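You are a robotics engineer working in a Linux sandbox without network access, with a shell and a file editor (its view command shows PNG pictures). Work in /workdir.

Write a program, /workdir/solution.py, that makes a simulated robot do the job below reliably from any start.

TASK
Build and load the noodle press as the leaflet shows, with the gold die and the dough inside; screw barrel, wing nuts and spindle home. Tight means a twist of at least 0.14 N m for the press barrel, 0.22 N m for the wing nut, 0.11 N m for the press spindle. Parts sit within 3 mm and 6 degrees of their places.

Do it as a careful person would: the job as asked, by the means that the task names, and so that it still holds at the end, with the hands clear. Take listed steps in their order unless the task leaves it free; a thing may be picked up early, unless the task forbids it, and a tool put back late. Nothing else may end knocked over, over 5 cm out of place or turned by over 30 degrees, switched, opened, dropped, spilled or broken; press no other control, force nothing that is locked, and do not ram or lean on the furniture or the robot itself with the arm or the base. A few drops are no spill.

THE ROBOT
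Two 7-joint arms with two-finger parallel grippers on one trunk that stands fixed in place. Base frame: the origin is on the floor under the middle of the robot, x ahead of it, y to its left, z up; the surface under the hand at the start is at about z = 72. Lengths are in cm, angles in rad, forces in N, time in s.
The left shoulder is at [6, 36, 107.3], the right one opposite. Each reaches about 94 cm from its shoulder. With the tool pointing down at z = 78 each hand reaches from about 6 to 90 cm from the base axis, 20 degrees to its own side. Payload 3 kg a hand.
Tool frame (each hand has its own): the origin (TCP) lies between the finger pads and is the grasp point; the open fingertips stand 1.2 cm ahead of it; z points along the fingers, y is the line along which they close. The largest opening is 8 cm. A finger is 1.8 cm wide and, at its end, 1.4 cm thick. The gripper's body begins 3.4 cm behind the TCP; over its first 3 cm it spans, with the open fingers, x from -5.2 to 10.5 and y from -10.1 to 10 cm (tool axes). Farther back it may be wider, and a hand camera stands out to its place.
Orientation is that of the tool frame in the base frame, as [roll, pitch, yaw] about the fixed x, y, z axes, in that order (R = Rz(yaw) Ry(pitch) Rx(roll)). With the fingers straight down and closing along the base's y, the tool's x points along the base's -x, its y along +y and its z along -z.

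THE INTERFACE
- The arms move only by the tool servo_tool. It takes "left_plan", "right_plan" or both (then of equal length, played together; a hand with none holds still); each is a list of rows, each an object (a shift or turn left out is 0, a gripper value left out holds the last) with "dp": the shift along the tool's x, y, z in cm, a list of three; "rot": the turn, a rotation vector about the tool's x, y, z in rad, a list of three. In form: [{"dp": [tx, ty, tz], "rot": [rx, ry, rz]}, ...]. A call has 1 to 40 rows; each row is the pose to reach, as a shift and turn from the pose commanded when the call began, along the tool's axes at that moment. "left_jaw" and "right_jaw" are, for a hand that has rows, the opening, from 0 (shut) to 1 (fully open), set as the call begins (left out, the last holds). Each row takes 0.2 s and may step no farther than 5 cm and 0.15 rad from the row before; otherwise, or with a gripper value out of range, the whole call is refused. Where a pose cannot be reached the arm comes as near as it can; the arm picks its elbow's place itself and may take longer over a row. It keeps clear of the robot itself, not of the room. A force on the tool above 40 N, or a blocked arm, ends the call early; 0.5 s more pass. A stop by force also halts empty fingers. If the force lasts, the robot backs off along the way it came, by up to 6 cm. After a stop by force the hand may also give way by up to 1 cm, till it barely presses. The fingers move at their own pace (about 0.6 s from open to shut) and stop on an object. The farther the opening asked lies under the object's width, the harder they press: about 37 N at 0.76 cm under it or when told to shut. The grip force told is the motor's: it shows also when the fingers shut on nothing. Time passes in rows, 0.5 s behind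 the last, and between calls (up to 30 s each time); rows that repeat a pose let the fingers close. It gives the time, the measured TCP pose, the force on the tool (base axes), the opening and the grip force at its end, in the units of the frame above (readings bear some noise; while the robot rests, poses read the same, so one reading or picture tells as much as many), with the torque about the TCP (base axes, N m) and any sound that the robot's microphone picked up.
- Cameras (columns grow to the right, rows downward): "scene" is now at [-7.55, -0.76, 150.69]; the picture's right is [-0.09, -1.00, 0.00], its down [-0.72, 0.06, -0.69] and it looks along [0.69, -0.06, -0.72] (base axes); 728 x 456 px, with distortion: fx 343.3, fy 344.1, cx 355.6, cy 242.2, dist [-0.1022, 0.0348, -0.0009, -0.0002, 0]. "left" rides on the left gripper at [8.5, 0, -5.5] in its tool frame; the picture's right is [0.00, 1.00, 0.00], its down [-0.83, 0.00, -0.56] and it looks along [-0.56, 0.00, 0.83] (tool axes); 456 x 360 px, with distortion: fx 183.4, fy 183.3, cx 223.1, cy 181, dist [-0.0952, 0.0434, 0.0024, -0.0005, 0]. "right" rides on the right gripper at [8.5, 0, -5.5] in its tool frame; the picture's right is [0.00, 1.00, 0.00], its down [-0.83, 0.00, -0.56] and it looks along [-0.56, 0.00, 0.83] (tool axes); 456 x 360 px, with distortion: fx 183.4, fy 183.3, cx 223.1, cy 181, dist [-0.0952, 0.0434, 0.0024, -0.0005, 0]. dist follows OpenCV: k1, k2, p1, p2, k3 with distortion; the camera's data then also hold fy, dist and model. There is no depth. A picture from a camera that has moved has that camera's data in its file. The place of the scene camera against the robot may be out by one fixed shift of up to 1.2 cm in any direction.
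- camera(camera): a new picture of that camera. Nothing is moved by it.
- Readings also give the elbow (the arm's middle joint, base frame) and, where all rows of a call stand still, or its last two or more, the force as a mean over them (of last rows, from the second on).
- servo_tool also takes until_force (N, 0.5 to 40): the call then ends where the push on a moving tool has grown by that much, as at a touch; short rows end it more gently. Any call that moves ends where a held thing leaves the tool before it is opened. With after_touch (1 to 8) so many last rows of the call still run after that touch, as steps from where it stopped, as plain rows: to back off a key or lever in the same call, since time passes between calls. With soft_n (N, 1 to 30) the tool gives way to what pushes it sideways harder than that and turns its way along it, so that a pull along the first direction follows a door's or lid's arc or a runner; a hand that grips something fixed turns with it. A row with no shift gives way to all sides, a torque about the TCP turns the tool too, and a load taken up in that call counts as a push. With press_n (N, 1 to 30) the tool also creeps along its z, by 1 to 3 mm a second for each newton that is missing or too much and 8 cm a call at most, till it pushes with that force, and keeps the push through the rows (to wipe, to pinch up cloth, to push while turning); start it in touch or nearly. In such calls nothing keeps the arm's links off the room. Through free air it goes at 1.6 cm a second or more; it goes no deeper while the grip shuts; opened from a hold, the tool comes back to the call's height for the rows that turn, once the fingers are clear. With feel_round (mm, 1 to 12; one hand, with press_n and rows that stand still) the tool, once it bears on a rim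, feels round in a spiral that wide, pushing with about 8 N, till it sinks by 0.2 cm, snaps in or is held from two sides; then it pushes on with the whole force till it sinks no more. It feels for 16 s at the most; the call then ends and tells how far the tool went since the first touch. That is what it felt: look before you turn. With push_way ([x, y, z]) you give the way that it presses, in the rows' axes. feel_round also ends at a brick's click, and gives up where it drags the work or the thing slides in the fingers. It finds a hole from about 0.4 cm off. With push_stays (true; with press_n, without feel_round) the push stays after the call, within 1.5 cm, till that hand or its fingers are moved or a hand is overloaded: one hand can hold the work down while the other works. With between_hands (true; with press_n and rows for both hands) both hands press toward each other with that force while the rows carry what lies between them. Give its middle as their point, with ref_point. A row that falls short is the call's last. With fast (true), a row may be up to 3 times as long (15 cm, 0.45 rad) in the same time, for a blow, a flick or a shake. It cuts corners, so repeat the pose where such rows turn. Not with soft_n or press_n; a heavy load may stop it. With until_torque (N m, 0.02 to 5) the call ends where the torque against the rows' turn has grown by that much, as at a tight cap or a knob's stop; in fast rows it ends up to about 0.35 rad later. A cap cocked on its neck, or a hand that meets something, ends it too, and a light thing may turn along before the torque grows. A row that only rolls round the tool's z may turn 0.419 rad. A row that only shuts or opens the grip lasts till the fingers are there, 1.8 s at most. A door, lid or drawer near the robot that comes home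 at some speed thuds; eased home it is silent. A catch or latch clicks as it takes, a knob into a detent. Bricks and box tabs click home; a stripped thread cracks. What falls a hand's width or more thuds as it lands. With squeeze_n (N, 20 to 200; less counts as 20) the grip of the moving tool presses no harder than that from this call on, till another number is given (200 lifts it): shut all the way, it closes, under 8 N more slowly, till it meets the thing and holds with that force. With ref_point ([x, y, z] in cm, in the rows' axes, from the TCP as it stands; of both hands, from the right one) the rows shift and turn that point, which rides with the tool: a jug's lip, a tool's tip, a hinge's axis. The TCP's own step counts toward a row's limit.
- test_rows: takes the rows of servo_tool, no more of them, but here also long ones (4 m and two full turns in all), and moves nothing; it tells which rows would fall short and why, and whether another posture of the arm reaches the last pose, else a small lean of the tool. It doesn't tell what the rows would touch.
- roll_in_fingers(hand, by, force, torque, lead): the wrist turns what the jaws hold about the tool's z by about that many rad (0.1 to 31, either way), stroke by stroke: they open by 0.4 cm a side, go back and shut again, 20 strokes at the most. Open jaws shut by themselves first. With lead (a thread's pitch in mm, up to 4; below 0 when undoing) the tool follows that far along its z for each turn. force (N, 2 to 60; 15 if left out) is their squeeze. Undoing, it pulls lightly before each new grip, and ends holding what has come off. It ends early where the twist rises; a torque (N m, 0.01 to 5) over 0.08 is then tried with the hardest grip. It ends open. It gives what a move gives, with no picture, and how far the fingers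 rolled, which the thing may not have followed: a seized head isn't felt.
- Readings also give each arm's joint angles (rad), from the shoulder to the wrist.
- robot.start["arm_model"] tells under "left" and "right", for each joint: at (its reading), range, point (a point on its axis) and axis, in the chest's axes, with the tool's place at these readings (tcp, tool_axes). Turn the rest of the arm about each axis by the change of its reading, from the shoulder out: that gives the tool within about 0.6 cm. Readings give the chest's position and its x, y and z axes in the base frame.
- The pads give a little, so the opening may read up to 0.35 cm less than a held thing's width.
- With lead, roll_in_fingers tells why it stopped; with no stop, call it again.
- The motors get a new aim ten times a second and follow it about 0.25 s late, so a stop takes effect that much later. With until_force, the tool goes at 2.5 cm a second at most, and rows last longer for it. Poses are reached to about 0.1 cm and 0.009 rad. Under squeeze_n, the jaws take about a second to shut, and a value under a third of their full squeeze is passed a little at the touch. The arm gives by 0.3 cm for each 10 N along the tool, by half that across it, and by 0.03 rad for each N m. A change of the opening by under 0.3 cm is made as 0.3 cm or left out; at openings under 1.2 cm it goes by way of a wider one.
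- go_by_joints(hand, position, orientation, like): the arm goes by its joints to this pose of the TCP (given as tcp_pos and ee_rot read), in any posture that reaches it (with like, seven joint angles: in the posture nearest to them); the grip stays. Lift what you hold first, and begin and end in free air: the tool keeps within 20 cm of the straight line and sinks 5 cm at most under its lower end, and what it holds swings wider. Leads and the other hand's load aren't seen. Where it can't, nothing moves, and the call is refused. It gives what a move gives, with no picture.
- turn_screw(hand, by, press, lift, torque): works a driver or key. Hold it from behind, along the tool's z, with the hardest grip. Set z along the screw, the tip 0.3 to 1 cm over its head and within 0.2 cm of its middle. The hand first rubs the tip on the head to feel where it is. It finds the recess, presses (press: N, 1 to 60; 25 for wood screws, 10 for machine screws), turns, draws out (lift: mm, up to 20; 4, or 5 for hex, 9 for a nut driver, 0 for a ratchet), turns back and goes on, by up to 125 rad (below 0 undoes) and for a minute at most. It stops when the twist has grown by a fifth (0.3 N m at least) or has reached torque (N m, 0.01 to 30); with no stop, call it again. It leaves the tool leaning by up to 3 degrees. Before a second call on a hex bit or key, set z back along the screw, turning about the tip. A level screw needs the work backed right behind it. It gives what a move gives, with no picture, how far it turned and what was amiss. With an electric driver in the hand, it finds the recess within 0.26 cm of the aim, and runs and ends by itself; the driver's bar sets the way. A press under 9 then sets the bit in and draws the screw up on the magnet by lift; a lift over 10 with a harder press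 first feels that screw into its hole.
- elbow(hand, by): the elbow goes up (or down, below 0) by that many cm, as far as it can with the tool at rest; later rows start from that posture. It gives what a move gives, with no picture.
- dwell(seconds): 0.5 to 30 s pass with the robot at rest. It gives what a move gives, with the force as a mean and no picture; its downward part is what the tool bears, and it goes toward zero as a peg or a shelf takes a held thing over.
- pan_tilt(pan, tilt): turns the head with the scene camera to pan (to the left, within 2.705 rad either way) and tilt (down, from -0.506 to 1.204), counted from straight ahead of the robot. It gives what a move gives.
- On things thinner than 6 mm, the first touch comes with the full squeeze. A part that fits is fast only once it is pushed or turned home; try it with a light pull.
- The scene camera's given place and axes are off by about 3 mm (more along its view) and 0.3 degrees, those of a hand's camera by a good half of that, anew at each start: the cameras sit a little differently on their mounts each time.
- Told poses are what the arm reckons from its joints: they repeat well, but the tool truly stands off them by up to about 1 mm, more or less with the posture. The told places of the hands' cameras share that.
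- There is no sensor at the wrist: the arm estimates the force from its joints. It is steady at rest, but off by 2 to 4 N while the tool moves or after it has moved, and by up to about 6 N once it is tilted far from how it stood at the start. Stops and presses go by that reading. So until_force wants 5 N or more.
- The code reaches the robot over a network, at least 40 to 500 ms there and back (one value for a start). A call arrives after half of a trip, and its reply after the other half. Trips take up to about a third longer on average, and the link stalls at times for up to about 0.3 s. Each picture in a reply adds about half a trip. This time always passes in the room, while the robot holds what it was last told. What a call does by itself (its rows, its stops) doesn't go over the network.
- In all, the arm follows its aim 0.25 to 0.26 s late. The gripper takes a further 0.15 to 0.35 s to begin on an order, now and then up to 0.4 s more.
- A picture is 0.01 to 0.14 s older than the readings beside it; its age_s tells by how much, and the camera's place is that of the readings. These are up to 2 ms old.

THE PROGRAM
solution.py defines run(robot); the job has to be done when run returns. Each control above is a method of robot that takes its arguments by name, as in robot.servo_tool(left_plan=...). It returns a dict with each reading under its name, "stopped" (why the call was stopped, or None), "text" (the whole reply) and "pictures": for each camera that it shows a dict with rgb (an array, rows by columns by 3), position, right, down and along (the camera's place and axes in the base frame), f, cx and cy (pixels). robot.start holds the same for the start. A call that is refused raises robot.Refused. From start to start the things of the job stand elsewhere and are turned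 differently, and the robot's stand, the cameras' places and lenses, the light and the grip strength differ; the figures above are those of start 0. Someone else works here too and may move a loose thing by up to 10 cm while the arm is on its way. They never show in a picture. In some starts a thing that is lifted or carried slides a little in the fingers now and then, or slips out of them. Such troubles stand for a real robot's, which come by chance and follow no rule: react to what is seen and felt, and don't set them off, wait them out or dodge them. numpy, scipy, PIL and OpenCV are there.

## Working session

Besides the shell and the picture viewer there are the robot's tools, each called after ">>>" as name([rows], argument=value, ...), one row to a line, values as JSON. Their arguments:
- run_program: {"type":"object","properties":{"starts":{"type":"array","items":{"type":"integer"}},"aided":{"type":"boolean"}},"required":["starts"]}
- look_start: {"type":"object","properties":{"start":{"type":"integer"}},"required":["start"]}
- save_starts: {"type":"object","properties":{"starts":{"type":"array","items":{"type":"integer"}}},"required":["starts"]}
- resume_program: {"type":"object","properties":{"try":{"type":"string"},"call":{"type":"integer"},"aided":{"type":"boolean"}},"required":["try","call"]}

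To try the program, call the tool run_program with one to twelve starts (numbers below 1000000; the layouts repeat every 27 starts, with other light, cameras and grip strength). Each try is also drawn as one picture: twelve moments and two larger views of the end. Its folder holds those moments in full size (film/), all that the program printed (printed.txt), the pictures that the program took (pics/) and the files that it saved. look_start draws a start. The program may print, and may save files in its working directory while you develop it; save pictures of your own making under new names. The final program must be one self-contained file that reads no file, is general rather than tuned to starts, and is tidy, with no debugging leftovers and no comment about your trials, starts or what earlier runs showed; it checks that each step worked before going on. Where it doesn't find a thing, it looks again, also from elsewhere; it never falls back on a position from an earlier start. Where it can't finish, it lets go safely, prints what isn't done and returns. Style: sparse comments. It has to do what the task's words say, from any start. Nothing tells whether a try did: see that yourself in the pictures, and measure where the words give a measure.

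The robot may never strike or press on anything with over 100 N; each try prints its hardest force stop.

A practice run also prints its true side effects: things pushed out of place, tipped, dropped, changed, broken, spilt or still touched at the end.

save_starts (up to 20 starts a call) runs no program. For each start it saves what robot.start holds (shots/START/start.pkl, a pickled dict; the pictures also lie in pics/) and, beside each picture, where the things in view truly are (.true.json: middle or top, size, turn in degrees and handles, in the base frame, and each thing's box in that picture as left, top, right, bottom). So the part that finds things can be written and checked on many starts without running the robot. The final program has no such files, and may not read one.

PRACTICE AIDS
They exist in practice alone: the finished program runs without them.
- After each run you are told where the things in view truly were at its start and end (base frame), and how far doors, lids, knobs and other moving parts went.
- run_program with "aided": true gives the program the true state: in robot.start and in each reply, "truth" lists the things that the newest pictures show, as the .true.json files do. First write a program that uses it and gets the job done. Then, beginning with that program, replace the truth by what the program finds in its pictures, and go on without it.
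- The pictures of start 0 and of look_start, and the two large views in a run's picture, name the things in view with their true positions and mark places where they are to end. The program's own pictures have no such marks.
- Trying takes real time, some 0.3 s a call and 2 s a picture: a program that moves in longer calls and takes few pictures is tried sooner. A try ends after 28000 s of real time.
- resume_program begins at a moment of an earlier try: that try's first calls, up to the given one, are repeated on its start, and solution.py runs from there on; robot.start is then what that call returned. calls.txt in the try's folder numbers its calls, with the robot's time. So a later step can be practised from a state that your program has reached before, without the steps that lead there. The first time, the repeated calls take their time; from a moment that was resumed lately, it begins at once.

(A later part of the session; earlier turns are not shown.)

```bash
cd /workdir; wc -l src/*.py; cat src/10_geometry.py src/20_shapes.py
```

```text
    95 src/10_geometry.py
   146 src/20_shapes.py
    54 src/30_body.py
   423 src/40_planning.py
   192 src/50_view.py
   227 src/55_find.py
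   242 src/60_hand.py
   253 src/70_cell.py
   346 src/75_handling.py
   241 src/80_steps.py
  2219 total
"""Builds and loads the noodle press. Lengths in cm, angles in rad, poses as 4 x 4 matrices in the base frame."""
import itertools
from collections import namedtuple
from functools import cached_property

import cv2
import numpy as np
from scipy.spatial.transform import Rotation

X, Y, Z = np.eye(3)
DOWN = np.diag([-1.0, 1.0, -1.0])
TABLE, TABLE_EDGE = 72.0, 54.0


class Trouble(Exception):
    """A step did not work this time."""


class Lost(Trouble):
    """Things are not where they were thought to be."""


# ---------------------------------------------------------------- geometry

def turn(vector):
    vector = np.asarray(vector, float)
    return Rotation.from_rotvec(vector.reshape(-1, 3)).as_matrix().reshape(vector.shape[:-1] + (3, 3))


def rotvec(R):
    return Rotation.from_matrix(R[..., :3, :3]).as_rotvec()


def pose(p=(0, 0, 0), R=np.eye(3)):
    p, R = np.asarray(p, float), np.asarray(R, float)
    T = np.zeros(np.broadcast_shapes(p.shape[:-1], R.shape[:-2]) + (4, 4))
    T[..., :3, :3], T[..., :3, 3], T[..., 3, 3] = R, p, 1
    return T


def inv(T):
    return np.linalg.inv(T)


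def carry(T, points):
    return points @ np.swapaxes(T[..., :3, :3], -1, -2) + T[..., None, :3, 3]


def shifted(T, by):
    return pose(T[..., :3, 3] + by, T[..., :3, :3])


def spin(angle):
    return pose(R=turn(np.multiply.outer(angle, Z)))


def dot(a, b):
    return np.sum(a * b, -1)


def norm(v):
    return np.linalg.norm(v, axis=-1)


def unit(v):
    return v / np.maximum(norm(v), 1e-9)[..., None]


def across(v, axis):
    return v - dot(v, axis)[..., None] * axis


def level(angle):
    return np.stack([np.cos(angle), np.sin(angle), np.zeros_like(angle, float)], -1)


def wrap(angle, period=2 * np.pi):
    return (angle + period / 2) % period - period / 2


def swing(a, b):
    """Rotation vector of the shortest turn from direction a to direction b."""
    axis = np.cross(a, b)
    axis = np.where(norm(axis)[..., None] > 1e-6, axis, np.cross(a, [0.6, 0.8, 0]))
    return unit(axis) * np.arccos(np.clip(dot(a, b), -1, 1))[..., None]


def heading(T):
    return np.arctan2(T[..., 1, 0], T[..., 0, 0])


def tool(p, yaw, lean=(0, 0, 0)):
    return pose(p, turn(lean) @ turn(np.multiply.outer(yaw, Z)) @ DOWN)


# ---------------------------------------------------------------- shapes of the kit

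class Solid:
    """A convex prism along its frame's z; a round one may taper."""

    def __init__(self, outline, z0, z1, frame=pose(), taper=1.0, is_round=False):
        outline = np.asarray(outline, float)
        low = np.c_[outline * taper, np.full(len(outline), z0)]
        high = np.c_[outline, np.full(len(outline), z1)]
        sides = unit(np.cross(np.roll(high, -1, 0) - high, high - low))
        edges = []
        for i in range(len(outline)):
            j = (i + 1) % len(outline)
            edges += [(high[i], high[j], sides[i], Z, True), (low[i], low[j], sides[i], -Z, True),
                      (low[j], high[j], sides[i], sides[j], not is_round)]
        self.edges = [(*carry(frame, np.array(e[:2])), frame[:3, :3] @ e[2], frame[:3, :3] @ e[3], e[4]) for e in edges]
        self.normals = np.vstack([sides, Z, -Z]) @ frame[:3, :3].T
        self.offsets = dot(self.normals, carry(frame, np.vstack([high, high[0], low[0]])))
        self.corners = carry(frame, np.vstack([low, high]))
        lo, hi = high.min(0) - [0, 0, z1 - z0], high.max(0)
        self.to_local, self.half, self.is_round = inv(frame @ pose((lo + hi) / 2)), (hi - lo) / 2, is_round

    def inside(self, count):
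        middle = self.corners.mean(0)
        rim = (self.corners + np.multiply.outer([0, 0.25, 0.5, 0.75], np.roll(self.corners, 1, 0) - self.corners)).reshape(-1, 3)
        return middle + 0.7 * (rim[::1 + len(rim) // count] - middle)

    def distance(self, points):
        q = np.abs(carry(self.to_local, points))
        q = np.c_[np.hypot(q[:, 0], q[:, 1]), q[:, 2]] - self.half[1:] if self.is_round else q - self.half
        return norm(np.maximum(q, 0)) + np.minimum(q.max(1), 0)

    def hides(self, points, eye, grown):
        gap = points @ self.normals.T - self.offsets - grown
        rate = (eye - points) @ self.normals.T
        t = -gap / np.where(np.abs(rate) < 1e-9, 1e-9, rate)
        return np.where(rate < -1e-9, t, 0).max(1).clip(0) < np.where(rate < -1e-9, 1, t).min(1)


def ring(r, n=24):
    return r * level(np.arange(n) * 2 * np.pi / n)[:, :2]


def disc(r, z0, z1, x=0.0, r0=None):
    return Solid(ring(r * 1.005), z0, z1, pose([x, 0, 0]), (r0 or r) / r, True)


def slab(sx, sy, z0, z1, x=0.0, y=0.0):
    return Solid(np.array([[1, 1], [-1, 1], [-1, -1], [1, -1]]) * [sx / 2, sy / 2], z0, z1, pose([x, y, 0]))


def mouth(r, z, x=0.0, facing=1):
    """The edge of a hole in a flat face."""
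    points = np.c_[ring(r * 1.015, 12) + [x, 0], np.full(12, z)]
    return [(a, b, facing * Z, facing * Z, True) for a, b in zip(points, np.roll(points, -1, 0))]


class Shape:
    def __init__(self, solids, mouths=(), spacing=0.4, tinted=1):
        self.solids = solids
        rows = []
        for a, b, n1, n2, sharp in sum([s.edges for s in solids] + list(mouths), []):
            count = max(1, round(norm(b - a) / spacing))
            for k in range(count):
                rows.append([*(a + (b - a) * (k + 0.5) / count), *unit(b - a), *n1, *n2, sharp, norm(b - a) / count])
        rows = np.array(rows)
        self.points, self.tangents, self.faces1, self.faces2 = (rows[:, i:i + 3] for i in (0, 3, 6, 9))
        self.sharp, self.lengths = rows[:, 12] > 0, rows[:, 13]
        self.corners = np.vstack([s.corners for s in solids])
        self.radius = norm(self.corners).max()
        self.core = np.vstack([solid.inside(33 // tinted) for solid in solids[:tinted]])
        chosen, gap = [], np.full(len(rows), 9.0)
        while gap.max() > 1.0:
            chosen.append(self.points[gap.argmax()])
            gap = np.minimum(gap, norm(self.points - chosen[-1]))
        self.hull = np.array(chosen)


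def wing(side):
    outline = np.array([(0.7, 0.2), (1.1, 0.3), (1.9, 1.1), (1.9, 2.1), (1.2, 2.1), (0.7, 1.2)]) - [0, 1.05]
    return Solid(outline, -0.17, 0.17, spin(np.pi * (side < 0)) @ pose(R=turn(X * np.pi / 2)))


def holes(r, z0, z1, xs=(0,)):
    return [mouth(r, z, x, facing) for x in xs for z, facing in ((z0, -1), (z1, 1))]


POST = 7.0
SHAPES = {
    'board': Shape([slab(63.9, 29.9, -0.6, 0)], spacing=2),
    'rails': Shape([slab(0.96, 15.9, 0, 1.2, x) for x in (-4.5, 4.5)], spacing=1),
    'block': Shape([slab(5, 5, 0, 2.75)], [mouth(0.69, 2.75)]),
    'leaflet': Shape([slab(44, 19.3, 0, 0.5, y=9.3),
                      Solid([(22, 30), (-22, 30), (-22, 0), (22, 0)], -0.3, 0.4, pose(R=turn(X * 1.1)))], spacing=3),
    'stand': Shape([slab(19.92, 10.92, 0, 1.2), disc(2.9, 1.1, 1.2)]
                   + [disc(r, z0, z1, x) for x in (-POST, POST)
                      for r, z0, z1 in ((0.93, 1.2, 6.55), (0.64, 6.55, 15.55), (0.36, 15.55, 18.25))], spacing=0.6),
    'cup': Shape([disc(2.86, -1.85, 1.75, r0=2.5)], [mouth(2.58, 1.75)]),
    'bridge': Shape([slab(17.56, 5.78, -0.8, 0.15), disc(2.16, 0.15, 0.75)],
                    [mouth(1.85, 0.75), *holes(0.71, -0.8, 0.15, (-POST, POST))], spacing=0.6),
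    'die': Shape([disc(1.76, -0.5, 0.42)]),
    'ribbon die': Shape([disc(1.76, -0.5, 0.42)]),
    'barrel': Shape([disc(2.65, -2.9, -1.65), disc(2.04, -1.65, 2.87)], [mouth(1.77, 2.87), mouth(2.2, -2.9, facing=-1)], tinted=2),
    'dough': Shape([disc(1.43, -1.55, 1.4)]),
    'piston': Shape([disc(1.6, -1.45, -0.5), disc(0.87, -0.5, 1.38)]),
    'yoke': Shape([slab(17.54, 2.97, -0.6, 0.55)], holes(0.46, -0.6, 0.55, (-POST, POST)) + holes(0.63, -0.6, 0.55), spacing=0.6),
    'nut': Shape([disc(0.8, -1.05, 0.06), wing(1), wing(-1)], holes(0.4, -1.05, 0.06), spacing=0.3, tinted=3),
    'spindle': Shape([Solid(ring(2.24, 6)[:, ::-1] * [-1, 1], 1.58, 3.1), disc(0.52, -3.1, 1.58)]),
    'elbow room': Shape([disc(6, -2, 2)], spacing=3),
    'pads': Shape([slab(1.73, 0.92, -0.47, 1.04, y=y) for y in (-4.46, 4.46)], spacing=0.2),
    'finger': Shape([slab(1.8, 1.45, -0.5, 1.1, y=0.68),
                     Solid([(1.4, 0.1), (0.9, -0.4), (2.1, -3.5), (3.7, -3.5), (3.0, -1.5)], -0.95, 0.95, pose(R=np.array([Y, Z, X]).T))]),
}


class Thing:
    def __init__(self, kind, T):
        self.kind, self.shape, self.T = kind, SHAPES[kind], T
        self.tried_grasps, self.confirmed = [], False

    @property
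    def p(self):
        return self.T[:3, 3]

    @property
    def up(self):
        """The vertical in the thing's own axes."""
        return self.T[2, :3]


def clearance(balls, things):
    """The least gap between each set of balls (x, y, z, r) and the things."""
    flat = balls.reshape(-1, 4)
    gaps = np.full(len(flat), 3.0)
    for thing in things:
        corners = carry(thing.T, thing.shape.corners)
        near = np.flatnonzero(flat[:, 2] - flat[:, 3] < corners[:, 2].max() + 3)
        outside = np.maximum(corners.min(0) - flat[near, :3], flat[near, :3] - corners.max(0)).max(1)
        near = near[outside < flat[near, 3] + 3]
        if len(near):
            local = carry(inv(thing.T), flat[near, :3])
            for solid in thing.shape.solids:
                gaps[near] = np.minimum(gaps[near], solid.distance(local) - flat[near, 3])
    return gaps.reshape(balls.shape[:-1]).min(-1)
```

```bash
cd /workdir; cat src/70_cell.py
```

```text
# ---------------------------------------------------------------- keeping track of the work place

KIT = ('bridge', 'yoke', 'cup', 'piston', 'die', 'spindle', 'ribbon die', 'barrel', 'dough', 'nut', 'nut')
LEAST_SCORE = {**dict.fromkeys(('board', 'stand', *KIT), 0.5), 'die': 0.45, 'nut': 0.42, 'dough': 0.3, 'spindle': 0.3, 'ribbon die': 0.55}
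CAMERA, CAMERA_SLOPE = np.array([8.5, 0, -5.5]), 0.594
LOOKOUTS = {'left': [(59, 20, 0.33), (69, 22, 0.42), (67, 7, 0.42), (59, 2, 0.33)],
            'right': [(59, -19, 0.33), (68, -17, 0.42), (69, -40, 0.42), (59, -42, 0.33)]}


def aimed(eye, yaw, slope):
    """The tool pose that puts the camera at eye, looking along yaw at this slope from the vertical."""
    R = turn(np.multiply.outer(yaw, Z)) @ turn(np.multiply.outer(CAMERA_SLOPE - slope, Y)) @ DOWN
    return pose(eye - R @ CAMERA, R)


def best_fit(thing, steps, views, world, slack, basis=np.eye(3)):
    """The best of the fits that start from where the thing is expected, and from these steps away."""
    starts = [Thing(thing.kind, moved(thing.T, np.kron(np.eye(2), basis) @ step)) for step in np.vstack([np.zeros(6), *steps])]
    fits = [fit(start, views, world, slack, basis=basis) for start in starts]
    return max(fits, key=lambda f: f.share + 0.03 * (f is fits[0]))


def gone_by(thing, T):
    """How far the thing's corners are at most from where they would be at T."""
    return norm(carry(thing.T, thing.shape.corners) - carry(T, thing.shape.corners)).max()


def rating(thing, views, known):
    return match(thing, np.zeros((1, 3)), views, clue_maps(thing.kind, views, known))[0]


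class Cell:
    def __init__(self, robot):
        self.robot, self.reply = robot, robot.start
        self.hands = {name: Hand(self, name) for name in SIDES}
        self.fixed, self.built, self.loose, self.mirages = [], [], [], []
        self.stand = self.home = None
        self.settled = True

    @property
    def press(self):
        return [self.stand, *self.built]

    def obstacles(self, *without):
        return [t for t in (*self.fixed, self.stand, *self.built, *self.loose) if t and t not in without]

    def make_way(self, hand):
        for other in self.hands.values():
            if other is not hand and not other.parked:
                other.park()

    def known(self, kind):
        return next(t for t in self.obstacles() if t.kind == kind)

    def missing(self):
        kinds = list(KIT)
        for thing in self.built + self.loose:
            kinds.remove(thing.kind)
        return kinds

    def overview(self):
        views = []
        for hand in sorted(self.hands.values(), key=lambda h: (h.parked, h.name)):
            taken = []
            for x, y, slope in LOOKOUTS[hand.name]:
                hand.go(aimed(np.array([x, y, 105]), 0, slope), 8)
                taken.append(hand.look())
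            if not hand.lens.calibrated:
                calibrate(taken)
            views += taken
        return views

    def survey(self):
        """Looks over the whole table and brings the list of things up to date."""
        views = self.overview()
        self.find_furnishings(views)
        for part in list(self.loose):
            thing, score = self.locate(part, views, 2.5)
            note('again', part.kind, score, thing)
            if score < LEAST_SCORE[part.kind]:
                self.loose.remove(part)
            elif norm(thing.p - part.p) > 0.5:
                part.T = thing.T
        for kind in self.missing():
            thing, score = find(kind, views, self.obstacles() + [t for t in self.mirages if t.kind == kind])
            note('survey', kind, score, thing)
            if score >= LEAST_SCORE[kind]:
                self.loose.append(thing)
        for kind in self.missing():
            self.search_closely(kind, views)

    def find_furnishings(self, views):
        board, score = find('board', views, [])
        note('board', 'board', score, board)
        if score >= LEAST_SCORE['board'] and not (self.fixed and gone_by(furnishings(board)[0], self.fixed[0].T) < 1):
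            self.fixed[:3] = furnishings(board)
        if not self.fixed:
            raise Trouble('the board was not found')
        if self.stand:
            return self.follow_stand(views, slack=0.5, least_change=0.6)
        stand, score = find('stand', views, self.fixed)
        if score < LEAST_SCORE['stand']:
            raise Trouble('the stand was not found')
        self.fixed += find_leaflet(views, [*self.fixed, stand])
        self.stand, self.home = stand, stand.T.copy()

    def search_closely(self, kind, views):
        for spot in spots(kind, views, clue_maps(kind, views, self.obstacles()), None, 0):
            if self.search_near(kind, spot, 3):
                return

    def search_near(self, kind, spot, within):
        spot = np.r_[spot[:2], floor_height(spot[None], self.obstacles())[0] + 1.5]
        views = self.look_at(spot, 2)
        thing, score = find(kind, views, self.obstacles(), spot, within) if views else (None, 0)
        note('closely', kind, score, thing)
        if score >= LEAST_SCORE[kind]:
            self.loose.append(thing)
        return score >= LEAST_SCORE[kind]

    def look_for(self, hand, part):
        """Finds a part that has got away: straight under where it was, near by, or anywhere."""
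        views, known = [hand.look()], self.obstacles()
        over_barrel = self.built and self.built[-1].kind == 'barrel' and norm((part.p - self.stand.p)[:2]) < 4
        if part.kind == 'dough' and over_barrel and self.dough_is_in(self.look_at(self.built[-1].p + 3 * Z)):
            return self.loose.append(Thing('dough', seats('dough', self.stand)[0]))
        drops = np.arange(0, footing(part, known) + 0.5, 0.25)
        scores = match(part, -np.outer(drops, Z), views, clue_maps(part.kind, views, [])) if len(drops) else np.zeros(0)
        candidates = [find(part.kind, views, known, part.p, 4)]
        for drop in drops[np.argsort(-scores)[:2]]:
            thing = fit(Thing(part.kind, shifted(part.T, -drop * Z)), views, known, [0.3, 0.3, 0.3, 0.05, 0.05, 0.1]).thing
            if clearance(np.r_[thing.p, 1.0][None], [t for t in known if t.kind != 'board']) < 2 + 3 * (part.kind in BARS):
                candidates.append((thing, rating(thing, views, []) - 0.1))
        thing, score = max(candidates, key=lambda c: c[1])
        note('lost', part.kind, score, thing, [c[1] for c in candidates])
        if score >= LEAST_SCORE[part.kind]:
            self.loose.append(thing)
        elif not self.search_near(part.kind, part.p, 12):
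            self.survey()

    def look_at(self, point, count=1, hands=SIDES, earlier=()):
        """Views of a point from near by, each from another side."""
        yaw, slope, far = (a.ravel() for a in np.meshgrid(np.arange(24) * np.pi / 12, (0.2, 0.4, 0.6, 0.8), (15, 19, 24)))
        eyes = point - far[:, None] * (np.sin(slope)[:, None] * level(yaw) - np.cos(slope)[:, None] * Z)
        T, cost, views = aimed(eyes, yaw, slope), 0.6 * far + 5 * np.abs(slope - 0.5), []
        for thing in self.obstacles():
            local = carry(inv(thing.T), np.vstack([point, eyes]))
            cost += 10 * np.any([solid.hides(local[1:], local[0], 0.8) for solid in thing.shape.solids if solid.distance(local[:1]) > 0.8], 0)
        for _ in range(count):
            stale = sum(2 * (7 - norm(eyes - view.eye)).clip(0) for view in (*earlier, *views))
            costs = {hand: cost + stale + 3 * strain(hand.name, T, 8.0, self.obstacles()) + 4 * hand.parked
                     + np.abs(posture(hand.name, T)[1] - hand.roll) for hand in map(self.hands.get, hands)}
            hand = min(costs, key=lambda h: costs[h].min())
            if np.isfinite(costs[hand].min()):
                hand.go(T[costs[hand].argmin()], 8)
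                views.append(hand.look())
        return views

    def locate(self, part, views, within):
        known = self.obstacles(part)
        if part.p[2] < 78 and not (part.kind == 'spindle' and part.up[2] > 0.9):
            return find(part.kind, views, known, part.p, within + 3 * (part.kind in BARS))
        thing = best_fit(part, np.outer([-0.35, 0.35], np.eye(6)[5]), views, known, [0.3, 0.3, 0.3, 0.03, 0.03, 0.2]).thing
        return thing, rating(thing, views, [])

    def inspect(self, part, grasp):
        """Looks at the part on the way down to the grasp and corrects its pose. False if it is not where it was."""
        hand, least, views = self.hands[grasp.hand], LEAST_SCORE[part.kind], []
        for rise, opening in ((11, 8), (5, grasp.opening)):
            T = shifted(grasp.T, rise * Z)
            if unit(carry(T, CAMERA[None])[0] - part.p)[2] > 0.6 and np.isfinite(strain(hand.name, T[None], opening, self.obstacles(part))):
                hand.go(T, opening)
                views.append(hand.look())
            else:
                views += self.look_at(part.p, 1, [hand.name], views)
            if len(views) == 1:
                thing, score = self.locate(part, views, 2.5)
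                note('look', part.kind, score, thing)
                if score < 0.85 * least:
                    thing, score = self.locate(part, views, 12)
                    note('wide', part.kind, score, thing)
                if score >= least and norm(thing.p - part.p) > 1.5:
                    part.T = thing.T
                    return False
        return self.confirm(part, views, [hand.name])

    def confirm(self, part, views=(), hands=SIDES):
        """Corrects the part's pose from near views, with new ones in doubt. False if it is not where it was."""
        least = LEAST_SCORE[part.kind]
        thing, score = self.locate(part, views, 2.5) if views else (None, 0)
        note('both', part.kind, score, thing, *([rating(thing, [v], self.obstacles(part)) for v in views] if thing else []))
        if score < least + 0.05 or rating(thing, views[-1:], self.obstacles(part)) < 0.4 * least:
            thing, score = self.locate(part, [*views[-1:], *self.look_at(part.p, 2, hands, views)], 2.5)
            note('doubt', part.kind, score, thing)
        if score < 0.85 * least:
            self.loose.remove(part)
            self.mirages.append(part)
            if not self.search_near(part.kind, part.p, 12):
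                self.survey()
            return False
        part.T = thing.T
        return True

    def dough_is_in(self, views):
        """The empty bore mirrors the gold die; dough that is stuck in the mouth is bright."""
        barrel, shares = self.known('barrel'), []
        points = barrel.p + np.c_[ring(0.9, 12), np.full(12, 1.25)]
        for view in views:
            at_mouth = points + (view.eye - points) * 1.65 / (view.eye[2] - points[0, 2])
            uv = view.project(points[norm((at_mouth - barrel.p)[:, :2]) < 1.55])
            if len(uv):
                shares += list(lookup(view.likeness('die') + view.likeness('dough'), uv[None]).ravel())
        note('bore', 'dough', np.mean(shares), None, len(shares))
        return len(shares) > 2 and np.mean(shares) < 0.45

    def follow_stand(self, views, held=(), slack=0.25, least_change=0):
        """Corrects the pose of the stand, and with it that of the parts on it. False if it is not to be seen."""
        stand = self.stand

        def refit(T, slack):
            world = [*self.fixed, *self.loose, *held, *(Thing(t.kind, T @ inv(stand.T) @ t.T) for t in self.built)]
            return fit(Thing('stand', T), views, world, [slack, slack, 0.06, 0, 0, slack / 10], (1.2 * slack, 0.6 * slack, 0.15, 0.06, 0.0))

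        result = refit(stand.T, slack)
        enough = 0.6 * result.sight
        for reach in (1.2, 2.4):
            if result.share < 0.5 and result.sight > 60:
                steps = itertools.product((-reach, 0, reach), (-reach, 0, reach), [0], [0], [0], (-0.1, 0, 0.1))
                starts = [moved(result.thing.T, np.array(step)) for step in steps]
                found = find('stand', views, self.fixed, stand.p, 12)[0] if reach > 2 else None
                starts += [found.T @ spin(np.pi * (found.T[:3, 0] @ stand.T[:3, 0] < 0))] if found else []
                result = max([result] + [refit(T, 0.6) for T in starts], key=lambda f: f.share * min(f.sight, enough))
        note('stand', 'stand', result.share, result.thing, result.sight)
        if result.share < 0.42 and result.sight > 60:
            return False
        if gone_by(result.thing, stand.T) > least_change:
            self.put_stand(result.thing.T)
        return True

    def put_stand(self, T):
        motion = pose([*T[:2, 3], self.stand.p[2]]) @ spin(heading(T)) @ inv(self.stand.T)
        for thing in self.press:
            thing.T = motion @ thing.T

    def follow_load(self, hand, view):
        """Corrects how the part sits in the fingers. False if it is not to be seen there."""
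        slides = [sign * step for sign in (-1, 1) for step in np.diag([0.6, 0, 0.6, 0, 0.15, 0])[[0, 2, 4]]]
        result = best_fit(hand.held, slides, [view], [], [0.25, 0.04, 0.1, 0.005, 0.03, 0.05], hand.T[:3, :3])
        note('held', hand.load.kind, result.share, result.thing, result.sight, (inv(hand.T) @ result.thing.T - hand.load.T)[:3, 3], rating(result.thing, [view], []))
        hand.load.T = inv(hand.T) @ result.thing.T
        return result.share + rating(result.thing, [view], []) > (0.4 if hand.load.kind == 'dough' else 0.65)
```

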